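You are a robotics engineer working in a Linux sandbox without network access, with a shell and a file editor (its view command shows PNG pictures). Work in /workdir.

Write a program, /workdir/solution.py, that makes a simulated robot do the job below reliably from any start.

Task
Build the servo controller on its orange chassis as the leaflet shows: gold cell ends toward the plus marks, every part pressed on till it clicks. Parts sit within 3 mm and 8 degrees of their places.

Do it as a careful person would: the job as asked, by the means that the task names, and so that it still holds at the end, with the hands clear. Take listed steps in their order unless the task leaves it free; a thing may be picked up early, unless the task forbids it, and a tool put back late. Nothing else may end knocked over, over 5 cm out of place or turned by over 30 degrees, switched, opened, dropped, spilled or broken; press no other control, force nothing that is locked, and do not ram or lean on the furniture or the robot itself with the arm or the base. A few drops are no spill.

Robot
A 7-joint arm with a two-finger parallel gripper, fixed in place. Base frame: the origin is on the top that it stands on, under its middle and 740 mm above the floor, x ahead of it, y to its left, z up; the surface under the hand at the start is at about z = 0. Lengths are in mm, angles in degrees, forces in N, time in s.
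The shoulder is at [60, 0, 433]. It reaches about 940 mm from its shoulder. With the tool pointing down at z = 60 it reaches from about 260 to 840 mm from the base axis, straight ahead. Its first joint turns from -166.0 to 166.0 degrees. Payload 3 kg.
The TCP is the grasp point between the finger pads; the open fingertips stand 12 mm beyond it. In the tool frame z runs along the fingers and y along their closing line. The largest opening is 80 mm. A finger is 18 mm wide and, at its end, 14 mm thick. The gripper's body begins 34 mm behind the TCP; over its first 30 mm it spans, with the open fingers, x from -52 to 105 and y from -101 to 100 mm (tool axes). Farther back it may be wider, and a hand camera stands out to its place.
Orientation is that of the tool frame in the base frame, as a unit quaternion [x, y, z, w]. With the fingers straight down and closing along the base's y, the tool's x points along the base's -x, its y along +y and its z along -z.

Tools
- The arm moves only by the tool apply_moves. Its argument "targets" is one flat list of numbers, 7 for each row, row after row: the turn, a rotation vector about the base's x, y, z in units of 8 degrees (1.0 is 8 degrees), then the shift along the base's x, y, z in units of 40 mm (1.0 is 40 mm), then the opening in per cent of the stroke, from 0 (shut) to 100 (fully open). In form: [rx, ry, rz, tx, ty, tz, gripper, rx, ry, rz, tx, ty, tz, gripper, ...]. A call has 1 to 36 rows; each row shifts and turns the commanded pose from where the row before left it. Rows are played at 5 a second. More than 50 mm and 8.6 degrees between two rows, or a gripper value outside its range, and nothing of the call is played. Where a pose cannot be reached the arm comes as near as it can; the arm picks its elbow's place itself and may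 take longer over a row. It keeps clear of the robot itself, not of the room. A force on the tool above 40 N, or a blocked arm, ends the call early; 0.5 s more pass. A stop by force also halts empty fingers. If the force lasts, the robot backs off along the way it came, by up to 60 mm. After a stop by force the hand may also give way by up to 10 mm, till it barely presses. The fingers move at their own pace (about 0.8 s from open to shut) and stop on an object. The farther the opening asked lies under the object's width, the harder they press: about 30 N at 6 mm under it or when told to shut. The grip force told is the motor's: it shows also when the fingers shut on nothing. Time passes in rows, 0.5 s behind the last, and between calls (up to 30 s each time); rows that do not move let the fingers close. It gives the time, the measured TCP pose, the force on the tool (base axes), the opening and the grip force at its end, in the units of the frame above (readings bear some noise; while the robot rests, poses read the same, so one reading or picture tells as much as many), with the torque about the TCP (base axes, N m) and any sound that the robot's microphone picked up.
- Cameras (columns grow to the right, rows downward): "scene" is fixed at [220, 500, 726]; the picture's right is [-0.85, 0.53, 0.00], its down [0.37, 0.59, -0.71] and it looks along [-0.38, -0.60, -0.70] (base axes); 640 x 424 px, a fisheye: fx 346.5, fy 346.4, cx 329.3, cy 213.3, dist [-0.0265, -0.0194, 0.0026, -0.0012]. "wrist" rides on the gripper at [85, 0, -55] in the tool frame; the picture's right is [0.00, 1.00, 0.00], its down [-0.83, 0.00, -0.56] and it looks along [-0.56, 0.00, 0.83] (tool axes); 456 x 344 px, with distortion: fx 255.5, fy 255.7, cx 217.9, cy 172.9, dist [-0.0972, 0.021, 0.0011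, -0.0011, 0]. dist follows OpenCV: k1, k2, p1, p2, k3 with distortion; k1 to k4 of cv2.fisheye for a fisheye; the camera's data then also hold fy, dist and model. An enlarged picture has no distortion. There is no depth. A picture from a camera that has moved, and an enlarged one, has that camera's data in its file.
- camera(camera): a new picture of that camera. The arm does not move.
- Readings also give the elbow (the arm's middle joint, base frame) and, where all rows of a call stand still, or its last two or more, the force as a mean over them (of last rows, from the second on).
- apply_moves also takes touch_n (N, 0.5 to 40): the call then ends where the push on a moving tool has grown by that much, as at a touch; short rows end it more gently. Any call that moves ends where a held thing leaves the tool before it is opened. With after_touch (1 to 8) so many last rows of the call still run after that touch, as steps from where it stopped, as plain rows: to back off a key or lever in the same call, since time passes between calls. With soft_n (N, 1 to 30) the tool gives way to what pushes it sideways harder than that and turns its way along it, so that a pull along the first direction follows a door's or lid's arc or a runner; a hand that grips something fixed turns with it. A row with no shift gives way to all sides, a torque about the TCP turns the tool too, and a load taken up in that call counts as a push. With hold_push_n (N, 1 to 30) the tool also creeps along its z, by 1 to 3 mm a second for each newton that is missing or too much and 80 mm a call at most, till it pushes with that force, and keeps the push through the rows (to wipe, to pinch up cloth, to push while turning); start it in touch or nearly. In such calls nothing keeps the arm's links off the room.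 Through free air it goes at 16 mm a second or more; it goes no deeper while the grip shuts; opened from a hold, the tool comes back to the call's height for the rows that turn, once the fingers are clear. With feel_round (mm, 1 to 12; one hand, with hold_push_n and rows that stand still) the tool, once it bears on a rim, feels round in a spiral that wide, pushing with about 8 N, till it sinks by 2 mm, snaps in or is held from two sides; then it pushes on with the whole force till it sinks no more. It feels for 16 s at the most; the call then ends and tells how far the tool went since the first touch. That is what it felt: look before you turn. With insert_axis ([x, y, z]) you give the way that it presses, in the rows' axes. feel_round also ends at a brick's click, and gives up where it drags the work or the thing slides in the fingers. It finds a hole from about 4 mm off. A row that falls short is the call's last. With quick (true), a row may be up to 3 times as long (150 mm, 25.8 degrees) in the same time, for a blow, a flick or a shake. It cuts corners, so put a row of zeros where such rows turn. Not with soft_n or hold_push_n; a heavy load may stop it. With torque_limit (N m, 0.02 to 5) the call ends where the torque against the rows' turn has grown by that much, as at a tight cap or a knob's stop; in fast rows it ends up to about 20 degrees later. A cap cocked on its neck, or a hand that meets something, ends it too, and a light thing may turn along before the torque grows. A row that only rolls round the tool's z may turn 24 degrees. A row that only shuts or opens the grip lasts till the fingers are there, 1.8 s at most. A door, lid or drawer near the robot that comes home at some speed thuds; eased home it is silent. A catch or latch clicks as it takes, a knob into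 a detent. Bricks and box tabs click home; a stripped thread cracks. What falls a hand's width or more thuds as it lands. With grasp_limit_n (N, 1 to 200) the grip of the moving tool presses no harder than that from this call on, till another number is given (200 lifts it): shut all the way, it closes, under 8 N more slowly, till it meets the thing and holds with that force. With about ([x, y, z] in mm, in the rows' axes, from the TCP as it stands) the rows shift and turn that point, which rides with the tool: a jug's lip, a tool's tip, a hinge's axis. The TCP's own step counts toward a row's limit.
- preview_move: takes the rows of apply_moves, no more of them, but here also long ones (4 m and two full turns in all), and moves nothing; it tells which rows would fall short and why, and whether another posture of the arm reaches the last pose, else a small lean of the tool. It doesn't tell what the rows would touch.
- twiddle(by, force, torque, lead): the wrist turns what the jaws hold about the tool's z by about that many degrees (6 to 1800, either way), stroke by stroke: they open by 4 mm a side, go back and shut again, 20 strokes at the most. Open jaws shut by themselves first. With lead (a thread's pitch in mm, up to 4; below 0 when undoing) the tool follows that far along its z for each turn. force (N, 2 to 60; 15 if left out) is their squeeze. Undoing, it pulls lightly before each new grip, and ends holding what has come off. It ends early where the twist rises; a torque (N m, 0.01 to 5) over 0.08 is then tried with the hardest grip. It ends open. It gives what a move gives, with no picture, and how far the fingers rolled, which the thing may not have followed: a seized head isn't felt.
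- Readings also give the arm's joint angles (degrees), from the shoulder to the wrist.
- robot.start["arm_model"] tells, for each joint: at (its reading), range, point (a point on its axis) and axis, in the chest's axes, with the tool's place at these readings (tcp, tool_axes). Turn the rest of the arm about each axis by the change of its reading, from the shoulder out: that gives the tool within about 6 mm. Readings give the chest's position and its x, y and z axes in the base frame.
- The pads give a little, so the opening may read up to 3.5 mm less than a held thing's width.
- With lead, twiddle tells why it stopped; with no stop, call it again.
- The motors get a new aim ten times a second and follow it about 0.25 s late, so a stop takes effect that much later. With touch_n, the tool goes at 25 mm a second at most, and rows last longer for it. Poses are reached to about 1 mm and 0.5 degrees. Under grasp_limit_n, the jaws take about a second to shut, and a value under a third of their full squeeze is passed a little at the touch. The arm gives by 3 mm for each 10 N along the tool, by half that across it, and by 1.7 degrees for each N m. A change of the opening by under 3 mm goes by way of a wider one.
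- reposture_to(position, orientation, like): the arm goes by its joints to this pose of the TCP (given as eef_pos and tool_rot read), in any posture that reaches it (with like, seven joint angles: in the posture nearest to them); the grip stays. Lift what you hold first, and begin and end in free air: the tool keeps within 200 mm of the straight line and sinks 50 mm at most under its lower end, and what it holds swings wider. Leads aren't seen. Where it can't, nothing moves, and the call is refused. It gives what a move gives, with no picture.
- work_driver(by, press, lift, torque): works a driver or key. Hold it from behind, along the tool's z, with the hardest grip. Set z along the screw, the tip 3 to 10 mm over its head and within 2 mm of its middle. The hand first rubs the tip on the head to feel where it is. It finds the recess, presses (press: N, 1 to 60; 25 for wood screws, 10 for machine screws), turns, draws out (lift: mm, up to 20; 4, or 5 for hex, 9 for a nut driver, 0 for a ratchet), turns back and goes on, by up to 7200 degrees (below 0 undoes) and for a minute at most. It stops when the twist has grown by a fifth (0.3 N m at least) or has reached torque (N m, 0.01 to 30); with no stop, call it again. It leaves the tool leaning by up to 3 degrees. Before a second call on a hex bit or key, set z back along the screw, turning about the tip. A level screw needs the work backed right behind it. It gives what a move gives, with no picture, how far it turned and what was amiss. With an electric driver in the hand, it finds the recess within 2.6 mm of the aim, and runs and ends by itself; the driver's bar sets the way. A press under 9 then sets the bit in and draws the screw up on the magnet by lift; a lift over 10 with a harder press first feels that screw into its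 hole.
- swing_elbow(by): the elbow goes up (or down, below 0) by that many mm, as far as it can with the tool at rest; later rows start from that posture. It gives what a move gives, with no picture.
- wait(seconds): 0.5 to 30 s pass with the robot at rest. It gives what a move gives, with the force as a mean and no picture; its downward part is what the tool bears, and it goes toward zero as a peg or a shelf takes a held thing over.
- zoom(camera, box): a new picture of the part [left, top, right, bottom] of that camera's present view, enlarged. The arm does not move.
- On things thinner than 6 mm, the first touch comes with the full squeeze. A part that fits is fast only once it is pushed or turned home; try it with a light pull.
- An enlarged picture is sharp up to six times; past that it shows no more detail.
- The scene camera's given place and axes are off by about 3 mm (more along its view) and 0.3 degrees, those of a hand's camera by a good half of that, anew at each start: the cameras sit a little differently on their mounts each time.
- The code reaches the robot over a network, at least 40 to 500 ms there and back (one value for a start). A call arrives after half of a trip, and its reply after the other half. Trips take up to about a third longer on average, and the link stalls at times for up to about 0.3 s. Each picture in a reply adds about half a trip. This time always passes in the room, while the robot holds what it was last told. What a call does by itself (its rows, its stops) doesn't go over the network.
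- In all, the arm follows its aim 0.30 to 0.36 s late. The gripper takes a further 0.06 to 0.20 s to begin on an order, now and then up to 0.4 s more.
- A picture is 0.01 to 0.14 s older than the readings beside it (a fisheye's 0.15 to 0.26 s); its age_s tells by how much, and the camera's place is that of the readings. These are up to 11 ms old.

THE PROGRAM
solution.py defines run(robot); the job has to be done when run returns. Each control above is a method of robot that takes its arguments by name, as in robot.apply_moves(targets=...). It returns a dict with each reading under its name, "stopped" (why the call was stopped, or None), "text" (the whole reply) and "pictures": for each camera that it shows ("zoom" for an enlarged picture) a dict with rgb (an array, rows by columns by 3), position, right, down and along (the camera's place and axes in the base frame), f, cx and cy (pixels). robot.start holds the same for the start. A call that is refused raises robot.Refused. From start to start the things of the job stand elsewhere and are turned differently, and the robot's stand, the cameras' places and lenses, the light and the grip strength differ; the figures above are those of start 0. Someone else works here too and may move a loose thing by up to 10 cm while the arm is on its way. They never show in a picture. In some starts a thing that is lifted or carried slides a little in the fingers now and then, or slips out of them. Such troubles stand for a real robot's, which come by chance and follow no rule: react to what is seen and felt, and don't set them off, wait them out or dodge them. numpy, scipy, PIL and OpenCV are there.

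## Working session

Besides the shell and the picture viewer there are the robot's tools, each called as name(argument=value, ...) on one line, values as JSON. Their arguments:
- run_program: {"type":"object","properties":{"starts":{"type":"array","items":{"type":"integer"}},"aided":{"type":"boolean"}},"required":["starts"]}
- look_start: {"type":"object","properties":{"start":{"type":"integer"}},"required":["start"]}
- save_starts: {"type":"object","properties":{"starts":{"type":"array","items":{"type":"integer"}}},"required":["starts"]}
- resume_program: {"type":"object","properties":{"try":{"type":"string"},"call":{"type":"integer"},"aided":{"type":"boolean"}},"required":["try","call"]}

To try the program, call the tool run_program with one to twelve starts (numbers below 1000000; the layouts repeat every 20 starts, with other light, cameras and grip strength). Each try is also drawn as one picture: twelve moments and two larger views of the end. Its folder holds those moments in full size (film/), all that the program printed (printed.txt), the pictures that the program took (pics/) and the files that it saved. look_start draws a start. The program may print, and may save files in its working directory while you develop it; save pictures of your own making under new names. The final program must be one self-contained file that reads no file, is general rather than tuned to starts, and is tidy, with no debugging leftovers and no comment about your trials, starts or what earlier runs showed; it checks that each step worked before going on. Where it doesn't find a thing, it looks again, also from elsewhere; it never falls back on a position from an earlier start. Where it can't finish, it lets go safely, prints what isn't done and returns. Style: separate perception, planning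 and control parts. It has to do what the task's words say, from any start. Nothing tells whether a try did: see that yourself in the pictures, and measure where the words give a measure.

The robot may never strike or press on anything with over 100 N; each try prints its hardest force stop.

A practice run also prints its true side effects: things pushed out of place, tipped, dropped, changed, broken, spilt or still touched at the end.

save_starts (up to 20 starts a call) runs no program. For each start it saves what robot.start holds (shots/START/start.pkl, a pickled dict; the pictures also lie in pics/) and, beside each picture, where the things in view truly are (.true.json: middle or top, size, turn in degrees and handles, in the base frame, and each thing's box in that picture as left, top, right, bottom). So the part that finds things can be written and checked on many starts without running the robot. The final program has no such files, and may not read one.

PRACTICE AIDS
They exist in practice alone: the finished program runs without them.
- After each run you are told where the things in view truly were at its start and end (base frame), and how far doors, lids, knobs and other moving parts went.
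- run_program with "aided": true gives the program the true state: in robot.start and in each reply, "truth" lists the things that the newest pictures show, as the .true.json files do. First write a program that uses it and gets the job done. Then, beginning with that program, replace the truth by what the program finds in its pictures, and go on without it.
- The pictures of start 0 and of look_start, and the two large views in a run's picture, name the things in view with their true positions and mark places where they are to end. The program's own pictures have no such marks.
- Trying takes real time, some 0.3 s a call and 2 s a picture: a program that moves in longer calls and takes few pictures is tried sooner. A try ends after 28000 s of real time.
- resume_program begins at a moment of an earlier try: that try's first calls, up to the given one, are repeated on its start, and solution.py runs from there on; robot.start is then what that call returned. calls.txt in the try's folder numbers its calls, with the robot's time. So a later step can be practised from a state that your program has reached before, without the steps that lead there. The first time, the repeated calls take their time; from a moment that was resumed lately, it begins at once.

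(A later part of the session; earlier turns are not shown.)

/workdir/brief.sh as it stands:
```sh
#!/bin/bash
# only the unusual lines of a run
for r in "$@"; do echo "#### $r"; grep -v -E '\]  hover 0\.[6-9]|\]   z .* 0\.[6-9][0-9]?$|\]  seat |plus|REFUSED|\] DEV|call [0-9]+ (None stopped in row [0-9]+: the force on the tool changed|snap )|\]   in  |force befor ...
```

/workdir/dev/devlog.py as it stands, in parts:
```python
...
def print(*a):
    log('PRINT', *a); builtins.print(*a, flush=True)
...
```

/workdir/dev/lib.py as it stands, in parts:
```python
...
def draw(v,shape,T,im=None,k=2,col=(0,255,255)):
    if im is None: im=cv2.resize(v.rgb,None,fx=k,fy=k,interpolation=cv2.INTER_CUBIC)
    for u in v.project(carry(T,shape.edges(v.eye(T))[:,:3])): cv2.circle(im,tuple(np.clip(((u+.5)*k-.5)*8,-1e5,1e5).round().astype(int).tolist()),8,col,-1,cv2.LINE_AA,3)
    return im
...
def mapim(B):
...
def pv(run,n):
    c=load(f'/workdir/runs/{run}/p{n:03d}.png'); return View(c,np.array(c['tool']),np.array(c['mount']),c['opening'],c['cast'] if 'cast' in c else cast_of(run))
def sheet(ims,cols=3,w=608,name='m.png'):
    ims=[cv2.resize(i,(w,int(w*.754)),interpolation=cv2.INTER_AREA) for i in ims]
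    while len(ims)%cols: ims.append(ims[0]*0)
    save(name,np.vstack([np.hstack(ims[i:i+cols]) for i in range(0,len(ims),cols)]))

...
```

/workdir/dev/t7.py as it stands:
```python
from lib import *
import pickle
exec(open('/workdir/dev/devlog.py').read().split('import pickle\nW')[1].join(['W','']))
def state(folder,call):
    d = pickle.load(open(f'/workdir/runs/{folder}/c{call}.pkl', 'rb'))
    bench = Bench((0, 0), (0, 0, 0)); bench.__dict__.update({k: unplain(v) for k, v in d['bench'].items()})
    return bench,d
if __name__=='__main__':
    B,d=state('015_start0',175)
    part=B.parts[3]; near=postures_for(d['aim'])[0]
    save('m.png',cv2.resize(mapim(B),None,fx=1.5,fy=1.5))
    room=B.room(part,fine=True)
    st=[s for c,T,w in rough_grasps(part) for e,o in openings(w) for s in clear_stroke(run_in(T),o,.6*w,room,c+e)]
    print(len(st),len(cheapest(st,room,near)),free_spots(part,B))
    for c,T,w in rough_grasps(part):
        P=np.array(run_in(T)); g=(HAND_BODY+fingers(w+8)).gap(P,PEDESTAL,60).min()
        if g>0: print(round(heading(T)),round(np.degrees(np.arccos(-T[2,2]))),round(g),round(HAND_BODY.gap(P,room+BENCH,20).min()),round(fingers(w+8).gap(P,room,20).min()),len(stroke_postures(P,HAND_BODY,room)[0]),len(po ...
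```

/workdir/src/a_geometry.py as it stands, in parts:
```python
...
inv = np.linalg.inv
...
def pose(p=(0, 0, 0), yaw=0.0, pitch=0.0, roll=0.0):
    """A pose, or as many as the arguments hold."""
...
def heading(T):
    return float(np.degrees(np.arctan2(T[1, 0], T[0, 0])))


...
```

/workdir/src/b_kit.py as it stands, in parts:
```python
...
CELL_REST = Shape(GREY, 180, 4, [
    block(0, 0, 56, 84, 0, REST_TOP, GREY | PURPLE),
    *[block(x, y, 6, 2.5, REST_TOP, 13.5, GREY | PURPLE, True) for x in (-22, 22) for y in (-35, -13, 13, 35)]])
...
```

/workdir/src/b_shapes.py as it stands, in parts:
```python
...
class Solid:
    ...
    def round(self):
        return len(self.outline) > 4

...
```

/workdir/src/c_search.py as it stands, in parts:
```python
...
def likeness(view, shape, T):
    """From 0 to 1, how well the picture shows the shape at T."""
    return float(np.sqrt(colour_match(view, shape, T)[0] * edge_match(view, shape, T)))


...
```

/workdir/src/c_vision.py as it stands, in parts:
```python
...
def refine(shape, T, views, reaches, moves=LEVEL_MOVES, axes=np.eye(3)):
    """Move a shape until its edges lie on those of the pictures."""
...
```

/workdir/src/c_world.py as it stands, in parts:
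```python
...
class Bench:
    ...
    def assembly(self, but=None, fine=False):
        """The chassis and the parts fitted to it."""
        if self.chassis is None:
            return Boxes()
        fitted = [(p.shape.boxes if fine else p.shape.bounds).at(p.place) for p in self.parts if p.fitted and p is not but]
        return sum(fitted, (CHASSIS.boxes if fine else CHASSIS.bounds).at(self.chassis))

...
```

```bash
cd /workdir; N=25 ./brief.sh 040_start53 040_start54 040_start55 040_start56 040_start58 040_start59; grep -A200 '== buzzer' runs/040_start57/log.txt | grep -v -E 'seek|REFUSED|DEV' | cut -c1-170 | awk '/touch/{t++; if(t>8)next} /the force on the tool changed/{next} {print}' | head -80
```

```text
#### 040_start53
main@77 display@129 driver@176 t relay@231 t t t fuse@293 terminal@339 t t t t t t t buzzer@452 first@498 second@550 hood@600 knob@650 t 
[116] PRINT The servo controller is built.

#### 040_start54
[11] PRINT Could not look at [260. 151.]: there is no clear way for the arm
main@74 display@125 driver@173 relay@251 fuse@302 terminal@376 t buzzer@453 first@501 second@550 hood@598 knob@646 
[123] PRINT The servo controller is built.

#### 040_start55
[67] found hood 0.63 [ 411.6 -540. ] -70 T[-51.6  24.    0. ] yaw 90.2 tilt 0
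main@96 display@148 driver@196 relay@269 fuse@341 terminal@413 t t t t t buzzer@488 
[123]  hover 0.0 18 31 [  0.  26.  -5. 154.  60.   2.  88.] T[  7.7 -84.6  -0.1] yaw -0.0 tilt 0
[123] PRINT The buzzer is not where it was.
[124]   seek buzzer [(0.75, array([ 405., -193.,    8.])), (0.74, array([ 296., -133.,   43.])), (0.64, array([ 315., -121.,   35.]))]
[132]   inspect 0.91 [ 404.  -190.9    9.5] tilt 1 T[ 0.  -0.1 -0.5] yaw 0.0 tilt 0 cpu 59
first@558 second@606 hood@655 
[164] PRINT Trouble with the hood: there is no clear way for the arm.
[170] PRINT Trouble with the hood: there is no clear way for the arm.
[176] PRINT Trouble with the hood: there is no clear way for the arm.
[182] PRINT Trouble with the hood: there is no clear way for the arm.
[188] PRINT Trouble with the hood: there is no clear way for the arm.
[194] PRINT Trouble with the hood: there is no clear way for the arm.
[200] PRINT Trouble with the hood: there is no clear way for the arm.
knob@907 t t 
[212] PRINT The servo controller is built.

#### 040_start56
main@125 
[103]  hover 0.07 31 71 [  31.   35.   12.  132.  -26.   15. -117.] T[64.  53.4  0.5] yaw -0.5 tilt 0
[103] PRINT The main board is not where it was.
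[104]   seek main board [(0.9, array([470., 418.,  26.])), (0.31, array([442., 194.,  26.])), (0.14, array([369., 519.,  26.]))]
[112]   inspect 0.78 [466.1 421.8  27.1] tilt 3 T[-0.1 -0.8 -1.1] yaw -0.1 tilt 0 cpu 29
display@198 driver@244 relay@294 fuse@357 
[150]  hover 0.56 24 35 [ 20.  32.  32. 148. -76.  17.  16.] T[0.  0.  0.5] yaw -0.3 tilt 0
[154]     call 400 None stopped in row 3: the held thing left the tool; the commanded pose is now the measured one [-0.5  0.4  0.6]
[154]     short [-0.6  0.3 17.5] [-0.5  0.4  0.6]
[154] PRINT Trouble with the fuse: the arm was stopped on its way.
[154] PRINT The fuse has slipped out of the fingers.
[155] TRUTH [('fuse', array([15.3, 23.9, 45.5]), 44), ('lithium cell', array([163.8, -66.9,  13.5]), 0)]
[156]   seek fuse [(0.97, array([294.,  35.,  39.])), (0.6, array([294.,  31.,  42.])), (0.3, array([294.,  66.,  42.]))]
[164]   inspect 0.85 [293.9  35.3  44.1] tilt 44 T[ 0.1 -0.3  0.9] yaw 1.3 tilt 44 cpu 60
[170]     call 440 None stopped in row 3: the held thing left the tool; the commanded pose is now the measured one [-0.6 -1.   0.2]
[170]     short [ 2.  -2.   4.1] [-0.6 -1.   0.2]
[170] PRINT Trouble with the fuse: the fingers have shut.
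[170] PRINT The fuse has slipped out of the fingers.
[171] TRUTH [('lithium cell', array([163.8, -66.9,  13.5]), 0)]
[172]   seek fuse [(0.95, array([229., 349.,   4.])), (0.36, array([201., 455.,   4.])), (0.24, array([282., 473.,   4.]))]
[180]   inspect 0.9 [227.7 347.7   3.9] tilt 92 T[0.3 0.3 1.1] yaw -45.5 tilt 90 cpu 79
[186]   shut 19.5 [ 0.2  0.5 -0.1] [-0.2 -0.   0. ] [0. 0. 0.] 0.57 T[-0.4 -0.4 -0.4] yaw -52.2 tilt 90 in tool [-8.3  0.  17.3] 179.8
[187]   seek fuse [(0.9, array([237., 367.,   4.])), (0.88, array([198., 466.,   4.])), (0.33, array([194., 519.,   4.]))]
[195]   inspect 0.87 [238.1 368.2   9.8] tilt 1 T[-0.1 -0.2  0.2] yaw 0.3 tilt 0 cpu 87
terminal@546 buzzer@592 first@640 

#### 040_start58
main@80 display@128 t t t driver@190 relay@236 t t t t fuse@327 terminal@376 t buzzer@421 first@467 second@539 
[123]     call 581 None the held thing left the tool; the commanded pose is now the measured one [-0.3 -0.4  0.2]
[123] PRINT Trouble with the second cell: the arm was stopped: the held thing left the tool; the commanded pose is now the measured one.
[123] PRINT The second cell has slipped out of the fingers.
[124] TRUTH [('lithium cell', array([ -99.2, -156.1,    8.9]), 1)]
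[125]   seek second cell [(0.91, array([328., 233.,   9.]))]
[133]   inspect 0.9 [326.6 236.9   9.4] tilt 74 T[ 0.4  0.1 -0.4] yaw -0.7 tilt 1 cpu 70
hood@649 knob@702 
[151] PRINT The servo controller is built.

#### 040_start59
main@84 display@135 t driver@189 
[69]   shut 21.3 [0.3 0.2 0. ] [-0.  -0.1  0. ] [0. 0. 0.] 0.59 T[-0.5  0.1 -0.8] yaw -0.2 tilt 0 in tool [ 0.3  0.  23. ] 180.0
relay@237 t t t fuse@303 t terminal@359 buzzer@409 
[93]   shut 14.8 [ 0.3 -1.5 -0.4] [-0.1  0.4  0. ] [0. 0. 0.] 0.57 T[ 0.5 -0.2 -0.2] yaw 0.0 tilt 0 in tool [-1.9  0.1 18.8] -89.9
first@453 second@524 hood@597 knob@648 
[129] PRINT The servo controller is built.

[115] == buzzer  cpu 35 call 438
[117]  hover 0.9 21 31 [ 18.  35.  18. 132. -37.  17.  72.] T[-0.  -0.2 -0.1] yaw -0.0 tilt 0
[119]   z [ 0.5 -0.1 -0.7] 0.91
[121]   shut 15.3 [-0.1  0.4 -0.2] [ 0.  -0.1  0. ] [0. 0. 0.] 0.91 T[0.4 0.1 0. ] yaw 0.0 tilt 2 in tool [-0.1 -0.1 18.6] -179.9
[121]     call 455 None stopped in row 3: the held thing left the tool; the commanded pose is now the measured one [ 0.1  0.  -0.3]
[121]     short [-0.2 -0.1 -1.1] [ 0.1  0.  -0.3]
[121] PRINT Trouble with the buzzer: the arm was stopped on its way.
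[121] PRINT The buzzer has slipped out of the fingers.
[122] TRUTH [('buzzer', array([-95. , 205.2,   9. ]), 180)]
[131]   inspect 0.9 [475.3 345.    4. ] tilt 4 T[-0.3  0.   5. ] yaw 0.0 tilt 180 cpu 42
[133]  hover 0.87 37 30 [  22.   39.   21.  129. -117.   38.  -32.] T[-0.3  0.   5. ] yaw 0.0 tilt 180
[135]   z [ 0.   0.1 -0.4] 0.85
[135] PRINT Trouble with the buzzer: the fingers met something.
[137]  hover 0.66 32 28 [ 64.  40. -26. 130. -57.  -3. 102.] T[ 0.1 -0.7  5.4] yaw 0.0 tilt 180
[139]   z [ 0.8 -0.  -0.5] 0.67
[139] PRINT Trouble with the buzzer: the fingers met something.
[141]  hover 0.84 46 26 [  64.   40.  -20.  125. -113.   14.  -19.] T[-0.8 -0.4  5.9] yaw -0.0 tilt 180
[143]   z [-0.1  0.   0.9] 0.8
[143] PRINT Trouble with the buzzer: the fingers met something.
[145]  hover 0.66 26 31 [ 69.  41. -30. 132. -49.  -5.  97.] T[ 0.3 -0.4  5. ] yaw 0.0 tilt 180
[147]   z [ 1.6  0.1 -1.3] 0.66
[147] PRINT Trouble with the buzzer: the fingers met something.
[149]  hover 0.66 35 31 [ 66.  40. -27. 132. -45.  -4.  92.] T[-1.2 -0.4  6.3] yaw -0.0 tilt 180
[151]   z [ 0.3  0.1 -0.1] 0.69
[153]   shut 14.9 [-0.4 -0.1 -0.1] [ 1.  -0.2  0. ] [0. 0. 0.] 0.45 T[-0.3  0.5 -6.7] yaw -0.0 tilt 180 in tool [ 0.9 -0.1 22.3] -87.9
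[153]  park at [ 92. 392.] lean 20
[155]  hover 0.74 17 31 [ 31.  37.  40. 145. -78.  23.  67.] T[ 1.  -2.  -0.1] yaw -0.0 tilt 180
[157]   z [ 0.2  1.6 -2.7] 0.68
[159]   shut 14.6 [-0.5  0.2 -0.3] [-0.2  0.1  0. ] [0. 0. 0.] 0.54 T[-2.5  0.1  0. ] yaw 0.0 tilt 180 in tool [-0.1  0.3 18.6] -134.9
[159]  seat 12 [  8.  22.  28. 159. -82.  10.  49.] centred by [0.  0.3 0. ]
[159]   touch [ 0.1  0.5 -6.2] [ 0.7 -0.2 -6.1]
[159]   touch [-0.8 -0.7 -6.2] [ 0.7 -0.2 -6.1]
[159]   touch [ 0.3 -0.7 -6. ] [ 0.6 -0.1 -6.4]
[159]   touch [-0.5  0.4 -6. ] [ 0.6  0.  -6.5]
[159]   touch [ 0.3  0.2 -6. ] [ 0.8 -0.  -5.7]
[159]   touch [-0.3 -0.6 -6. ] [ 0.7 -0.3 -6.6]
[159]   touch [ 0.7  0.3 -6. ] [ 0.5 -0.4 -6.3]
[159]   touch [ 0.8 -1.  -6.2] [-1.3  0.5 -6.2]
[159] PRINT Trouble with the buzzer: it found no way in.
[159]  park at [ 92. 392.] lean 0
[161]  hover 0.74 12 31 [ 37.  34.  34. 145. -74.  19.  34.] T[ 0.   3.  -0.1] yaw 0.0 tilt 180
[163]   z [-0.7  2.8 -5.3] 0.77
[165]   shut 15.1 [-0.2 -0.1 -0.1] [ 0.  -0.4  0. ] [0. 0. 0.] 0.59 T[ 0.4 -0.4 -5.3] yaw 0.0 tilt 180 in tool [ 0.2  0.  18.9] -135.1
[165]  seat 13 [  5.  22.  31. 159. -83.  12.  49.] centred by [ 0.   0.1 -0. ]
[165]   in    [-0.   0.3 -4.3] [-0.1 -0.1 -0.2]
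[165]   press buzzer [-0.1  0.4  6.6] [ 0.2 -0.3 15.8] 0
[165] PRINT Trouble with the buzzer: it did not click.
[167]  hover 0.67 37 24 [ 14.  20.  32. 158. -56.  21.  10.] T[-0.9  0.   6. ] yaw -0.0 tilt 180
[169]   z [-0.1 -0.4  1.2] 0.64
[171]   shut 14.7 [-0.5 -0.2  0.3] [ 0.1 -0.8  0. ] [0. 0. 0.] 0.45 T[-0.2  0.1 -4.8] yaw 0.0 tilt 180 in tool [-1.4 -0.1 20.9] -112.2
[171]  seat 0 [ 14.  19.  30. 159. -56.  20.   9.] centred by [ 0.  -0.1 -0. ]
[171]   in    [ 1.2 -0.4 -3.4] [-0.2  0.3 -0.2]
[171]   press buzzer [-0.4  0.1  6.9] [-0.2  0.5 15.6] 0
[171] PRINT Trouble with the buzzer: it did not click.
[173]  hover 0.77 37 24 [ 14.  20.  32. 158. -56.  21.  10.] T[ 0.1 -1.   6. ] yaw -0.0 tilt 180
[175]   z [ 0.  -0.4  1.5] 0.64
[177]   shut 15.0 [ 0.2 -0.1 -0.5] [-2.9  7.6  0. ] [-0.   0.  -4.2] 0.51 T[ 8.  -2.3 -3.1] yaw 0.0 tilt 180 in tool [-9.6  2.7 18.5] -108.2
[177] PRINT Trouble with the buzzer: there is no clear way for the arm.
[177]  park at [ 92. 392.] lean 10
[179]  hover 0.5 15 31 [ 38.  34.  34. 145. -73.  19.  31.] T[ 5.  -9.  -0.1] yaw 0.0 tilt 180
[181]   z [-0.1 -0.7  2.2] 0.38
[190]   inspect 0.82 [ 96.8 382.7   8.6] tilt 180 T[0.2 0.3 0.4] yaw -0.0 tilt 180 cpu 80
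[192]  hover 0.9 51 31 [  45.   34.   26.  140.   13.   30. -144.] T[ 0.2  0.3 -0. ] yaw -0.0 tilt 180
[194]   z [-0.2 -0.1  0.1] 0.83
[196]   shut 14.7 [ 0.2 -0.2  0.1] [-0.8 -0.2  0. ] [0. 0. 0.] 0.76 T[ 1.5 -0.3 -0.7] yaw 0.0 tilt 180 in tool [-6.4  0.   2.3] 180.0
[196]  park at [113.2 472.4] lean 50
[196] PRINT Giving up: the buzzer would not go on.
[196] PRINT Not fitted: buzzer, first cell, second cell, hood, knob.
```

```bash
cd /workdir; grep -A22 '== hood' runs/040_start55/log.txt | cut -c1-190; grep -E 'found' runs/040_start58/log.txt | cut -c1-100; grep -A16 '== first' runs/040_start58/log.txt | cut -c1-190; grep -c 'found cell rest' runs/040_*/log.txt
```

```text
[150] == hood  cpu 63 call 655
[152]  hover 0.89 66 60 [ -60.   66.   14.   58.  -25.   85. -197.] T[-51.6  24.    0. ] yaw 90.2 tilt 0
[154]  hover 0.94 119 30 [-47.  51.   4.  90. -44.  69. -36.] T[ 0.1 -0.5  0. ] yaw 0.1 tilt 0
[156]   z [-0.1 -0.1  0.1] 0.91
[158]   shut 13.6 [-0.2  0.2 -0.2] [-0.3 -0.1  0. ] [0. 0. 0.] 0.83 T[-0.1 -0.2  0. ] yaw 0.1 tilt 0 in tool [-18.4   4.9  64.1] 179.9
[158]  park at [  68. -592.] lean 42
[158]     call 689 None stopped in row 10: the force on the tool changed by as much as was asked; the commanded pose now lie [-0.4 -0.9  1.8]
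[160]  hover 0.91 19 29 [-34.  60. -56. 111.  68.  51. -58.] T[-0.  0.  0.] yaw 0.1 tilt 0
[162]   z [-0.1  0.   0.2] 0.89
[164]   shut 13.6 [ 0.2 -0.3  0.5] [0.2 0.4 0. ] [0. 0. 0.] 0.82 T[-0.5  0.2  0.1] yaw -0.1 tilt 0 in tool [ 0.7 -4.8 54.7] 0.0
[164] PRINT Trouble with the hood: there is no clear way for the arm.
[164]  park at [  68. -592.] lean 0
[164]     call 714 None stopped in row 11: the force on the tool changed by as much as was asked; the commanded pose now lie [-1.5 -0.3 -1. ]
[166]  hover 0.91 17 29 [-35.  59. -56. 112.  67.  50. -58.] T[0. 0. 0.] yaw -0.1 tilt 0
[168]   z [-0.1 -0.   0.1] 0.88
[170]   shut 13.8 [0.5 0.3 0.1] [-0.2  0.1  0. ] [0. 0. 0.] 0.76 T[-0.1  0.4  0.1] yaw -0.1 tilt 0 in tool [ 0.  -4.9 54.6] -0.0
[170] PRINT Trouble with the hood: there is no clear way for the arm.
[170]  park at [  68. -592.] lean 0
[170]     call 737 None stopped in row 10: the force on the tool changed by as much as was asked; the commanded pose now lie [ 0.2  0.  -1.3]
[172]  hover 0.93 17 29 [-35.  59. -55. 112.  66.  50. -58.] T[0. 0. 0.] yaw -0.1 tilt 0
[174]   z [0.  0.1 0.1] 0.87
[176]   shut 13.7 [-0.  -0.2  0.4] [0.2 0.3 0. ] [0. 0. 0.] 0.74 T[ 0.2 -0.4  0.1] yaw -0.1 tilt 0 in tool [ 0.7 -4.9 54.8] -0.0
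[176] PRINT Trouble with the hood: there is no clear way for the arm.
[51] found main board 0.7 [679.1 234.8] -145 T[-2.1 -1.8  0.5] yaw 1.5 tilt 0
[51] found display module 0.81 [447.1 278.5] 147 T[-0.1 -1.5  0.7] yaw 0.2 tilt 0
[51] found driver module 0.83 [441.4 418.5] 49 T[ 1.6 -1.5  0.6] yaw 0.1 tilt 0
[51] found relay 0.86 [500.3  44.4] 34 T[-0.3 -1.4  0.5] yaw 0.1 tilt 0
[51] found fuse 0.86 [436.4 215.1] 52 T[-0.4 -1.1  0.5] yaw 0.2 tilt 0
[51] found terminal block 0.89 [419.1 -74.9] 113 T[-1.1 -0.1  0.3] yaw -0.4 tilt 0
[51] found buzzer 0.89 [560.4 114.1] -8 T[-0.4 -1.1 -0.1] yaw 0.0 tilt 0
[51] found first cell 0.91 [283.  -80.4] -158 T[-1.1 -0.7  0. ] yaw -0.5 tilt 0
[51] found second cell 0.81 [192.4  -0.4] -141 T[ 0.5 -0.6  4. ] yaw -1.0 tilt 0
[51] found hood 0.92 [ 215.8 -286. ] -69 T[-1.8 -0.   0. ] yaw -0.2 tilt 0
[51] found knob 0.9 [ 373.9 -124.2] -4 T[-0.9 -0.8  0.6] yaw -0.0 tilt 0
[51] found cell rest 0.83 [208.4 -19.5] 39 T?
[145] REFUSED 70 [-40.3  20.5   5.8 150.5  90.4  -5.7 -21.7] [-56.7  25.   40.1 140.7 140.  -25.1 -2
[99] == first cell  cpu 26 call 467
[101]  hover 0.87 18 31 [ -26.   24.   -9.  159. -109.    0.   52.] T[-1.1 -0.7  0. ] yaw -0.5 tilt 0
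[103]   z [-0.5 -0.4  1.4] 0.85
[105]   shut 17.2 [-0.6  0.1 -0.2] [ 0.  -0.1  0. ] [0. 0. 0.] 0.83 T[0.6 0.2 0.2] yaw -0.3 tilt 0 in tool [-9.2 -0.1 13.9] 0.0
[105]  park at [332.  271.9] lean 5
[105]     call 488 None stopped in row 11: the force on the tool changed by as much as was asked; the commanded pose now lie [-0.2  0.5  0.4]
[107]  hover 0.99 18 80 [ -9.  35.  39. 146. -78.  22. -71.] T[ 0. -1. -0.] yaw -0.3 tilt 0
[109]   z [-0.   0.1 -0.1] 0.98
[111]   shut 64.2 [-0.3  0.3 -0.2] [-0.8  0.4  0. ] [0. 0. 0.] 0.98 T[0.2 0.5 0.1] yaw -0.7 tilt 0 in tool [-0.6 -0.5 21.8] 89.9
[111]  seat 3 [-21.  20.  26. 157. -62.  10. -69.] centred by [0.  0.1 0. ]
[111]   in    [-0.1 -0.6 -6.9] [ 1.1 -2.2 -3.9]
[111]     call 531 None stopped in row 11: the force on the tool changed by as much as was asked; the commanded pose now lie [-1.5  0.  -0.7]
[111]     call 538 snap None [ 1.  -0.1  5.4]
[111]    force before/after 6.4 [ 1.  -0.1  5.4] z 7.8
[111]   press first cell [ 0.4 -0.   0.8] [ 1.  -0.1  5.4] 1
[111] == second cell  cpu 34 call 539
[113]  hover 0.71 216 64 [  39.   40.  -36.  153. -131.  -22.  -66.] T[ 0.5 -0.6  4. ] yaw -1.0 tilt 0
runs/040_start53/log.txt:1
runs/040_start54/log.txt:1
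runs/040_start55/log.txt:1
runs/040_start56/log.txt:1
runs/040_start57/log.txt:1
runs/040_start58/log.txt:1
runs/040_start59/log.txt:0
```

```bash
cd /workdir; grep -A12 '== second' runs/040_start58/log.txt | cut -c1-190; cd dev;  export OMP_NUM_THREADS=1; export PYTHONPATH=.:$PYTHONPATH
cat > t38.py <<'E'
from t7 import *
r='040_start58'
B,d=state(r,655) if 0 else state('040_start55',655)
ims=[pv(r,n).rgb for n in (112,114,116,117)]
m=mapim(B); ims.append(m[:int(m.shape[1]*.754)]); ims.append(pv('040_start55',159).rgb)
sheet(ims,3,w=560)
E
python t38.py
```

```text
[111] == second cell  cpu 34 call 539
[113]  hover 0.71 216 64 [  39.   40.  -36.  153. -131.  -22.  -66.] T[ 0.5 -0.6  4. ] yaw -1.0 tilt 0
[115]   z [8.7 4.2 5.4] 0.78
[117]   shut 16.9 [-0.4 -0.4  0.2] [-4.2 -1.7  0. ] [0. 0. 0.] 0.71 T[ 1.8  0.4 -0.6] yaw -0.1 tilt 0 in tool [-2.3 -0.  22.9] 180.0
[117]  park at [308.  272.1] lean 21
[117]     call 559 None stopped in row 10: the force on the tool changed by as much as was asked; the commanded pose now lie [-0.2  0.4  0. ]
[119]  hover 0.96 27 80 [ 31.  26.   6. 153. -50.   3.  96.] T[ 0. -2. -0.] yaw -0.1 tilt 0
[121]   z [ 0.  -0.1  0.4] 0.97
[123]   shut 64.2 [-0.2  0.2  0.6] [-0.3 -0.7  0. ] [0. 0. 0.] 0.98 T[0.  0.4 0.1] yaw 0.1 tilt 0 in tool [-0.  -0.6 21. ] 90.1
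[123]     call 581 None the held thing left the tool; the commanded pose is now the measured one [-0.3 -0.4  0.2]
[123] PRINT Trouble with the second cell: the arm was stopped: the held thing left the tool; the commanded pose is now the measured one.
[123] PRINT The second cell has slipped out of the fingers.
[124] TRUTH [('lithium cell', array([ -99.2, -156.1,    8.9]), 1)]
```

View /workdir/dev/m.png

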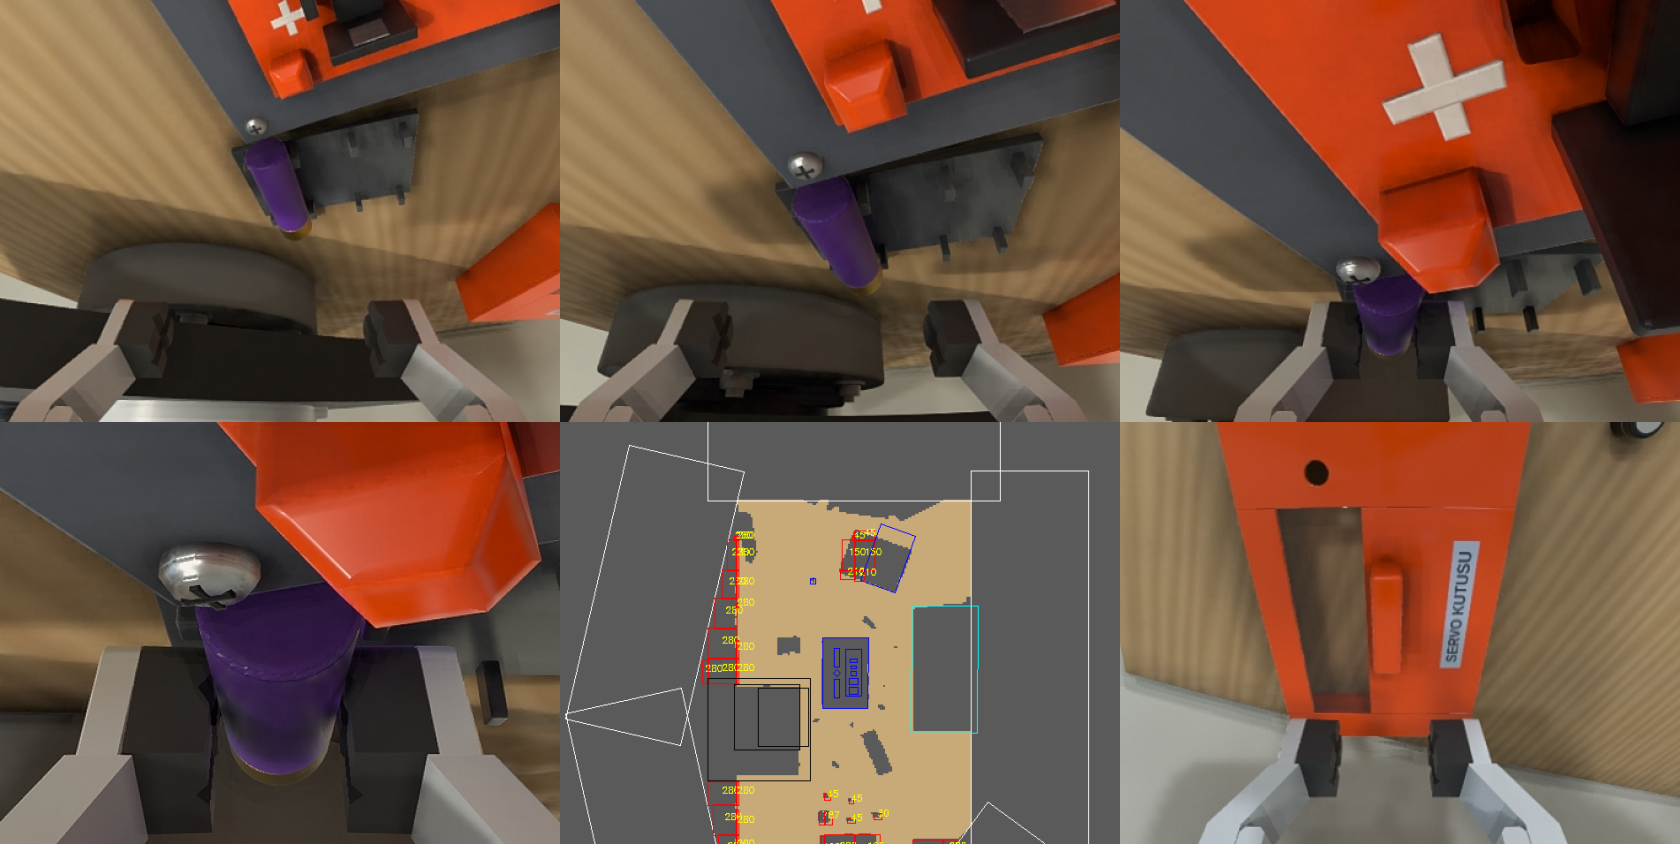

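```bash
cd /workdir/dev;  export OMP_NUM_THREADS=1; export PYTHONPATH=.:$PYTHONPATH
cat > t38.py <<'E'
from t7 import *
r='040_start58'
B,d=state(r,539)
R=B.cell_rest.frames[0]@pose(-CELL_REST.boxes.frames[0][:3,3]); print(R[:3,3],heading(R))
ims=[]
for n in (112,114,116):
    v=pv(r,n); v.screens=B.assembly(fine=True); T=refine(CELL_REST,R,[v],(3,2,1.5,1,.6)); print(n,T[:3,3],heading(T),likeness(v,CELL_REST,T))
    im=draw(v,CELL_REST,R); ims.append(im)
    print(' tool in rest',(inv(R)@v.tool)[:3].round(2).tolist())
sheet(ims,2,w=900)
E
python t38.py; grep -n -E '^ *5(4[5-9]|5[0-5])' ../runs/040_start58/calls.txt | cut -c1-260
```

```text
[208.45 -19.54   0.  ] 38.503621346889084
112 [208.46 -19.57   0.  ] 38.30380586164002 0.7493351723177138
 tool in rest [[0.89, -0.29, -0.35, 29.98], [-0.27, -0.96, 0.1, 23.14], [-0.36, 0.0, -0.93, 90.69]]
114 [208.04 -19.77   0.  ] 38.48483163758846 0.7326060808462738
 tool in rest [[0.89, -0.29, -0.35, 8.46], [-0.27, -0.96, 0.1, 28.87], [-0.36, 0.0, -0.93, 50.66]]
116 [205.   -20.74   0.  ] 37.65349375399326 0.3682351557183909
 tool in rest [[0.89, -0.3, -0.35, 8.31], [-0.28, -0.95, 0.11, 29.17], [-0.36, 0.0, -0.93, 24.66]]
545:545 766.0 s apply_moves
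546:546 766.1 s camera
547:547 766.3 s zoom
548:548 767.8 s apply_moves
549:549 769.3 s apply_moves
550:550 774.2 s apply_moves
551:551 775.7 s apply_moves
552:552 775.8 s camera
553:553 776.0 s zoom
554:554 777.4 s apply_moves
555:555 778.7 s apply_moves
```

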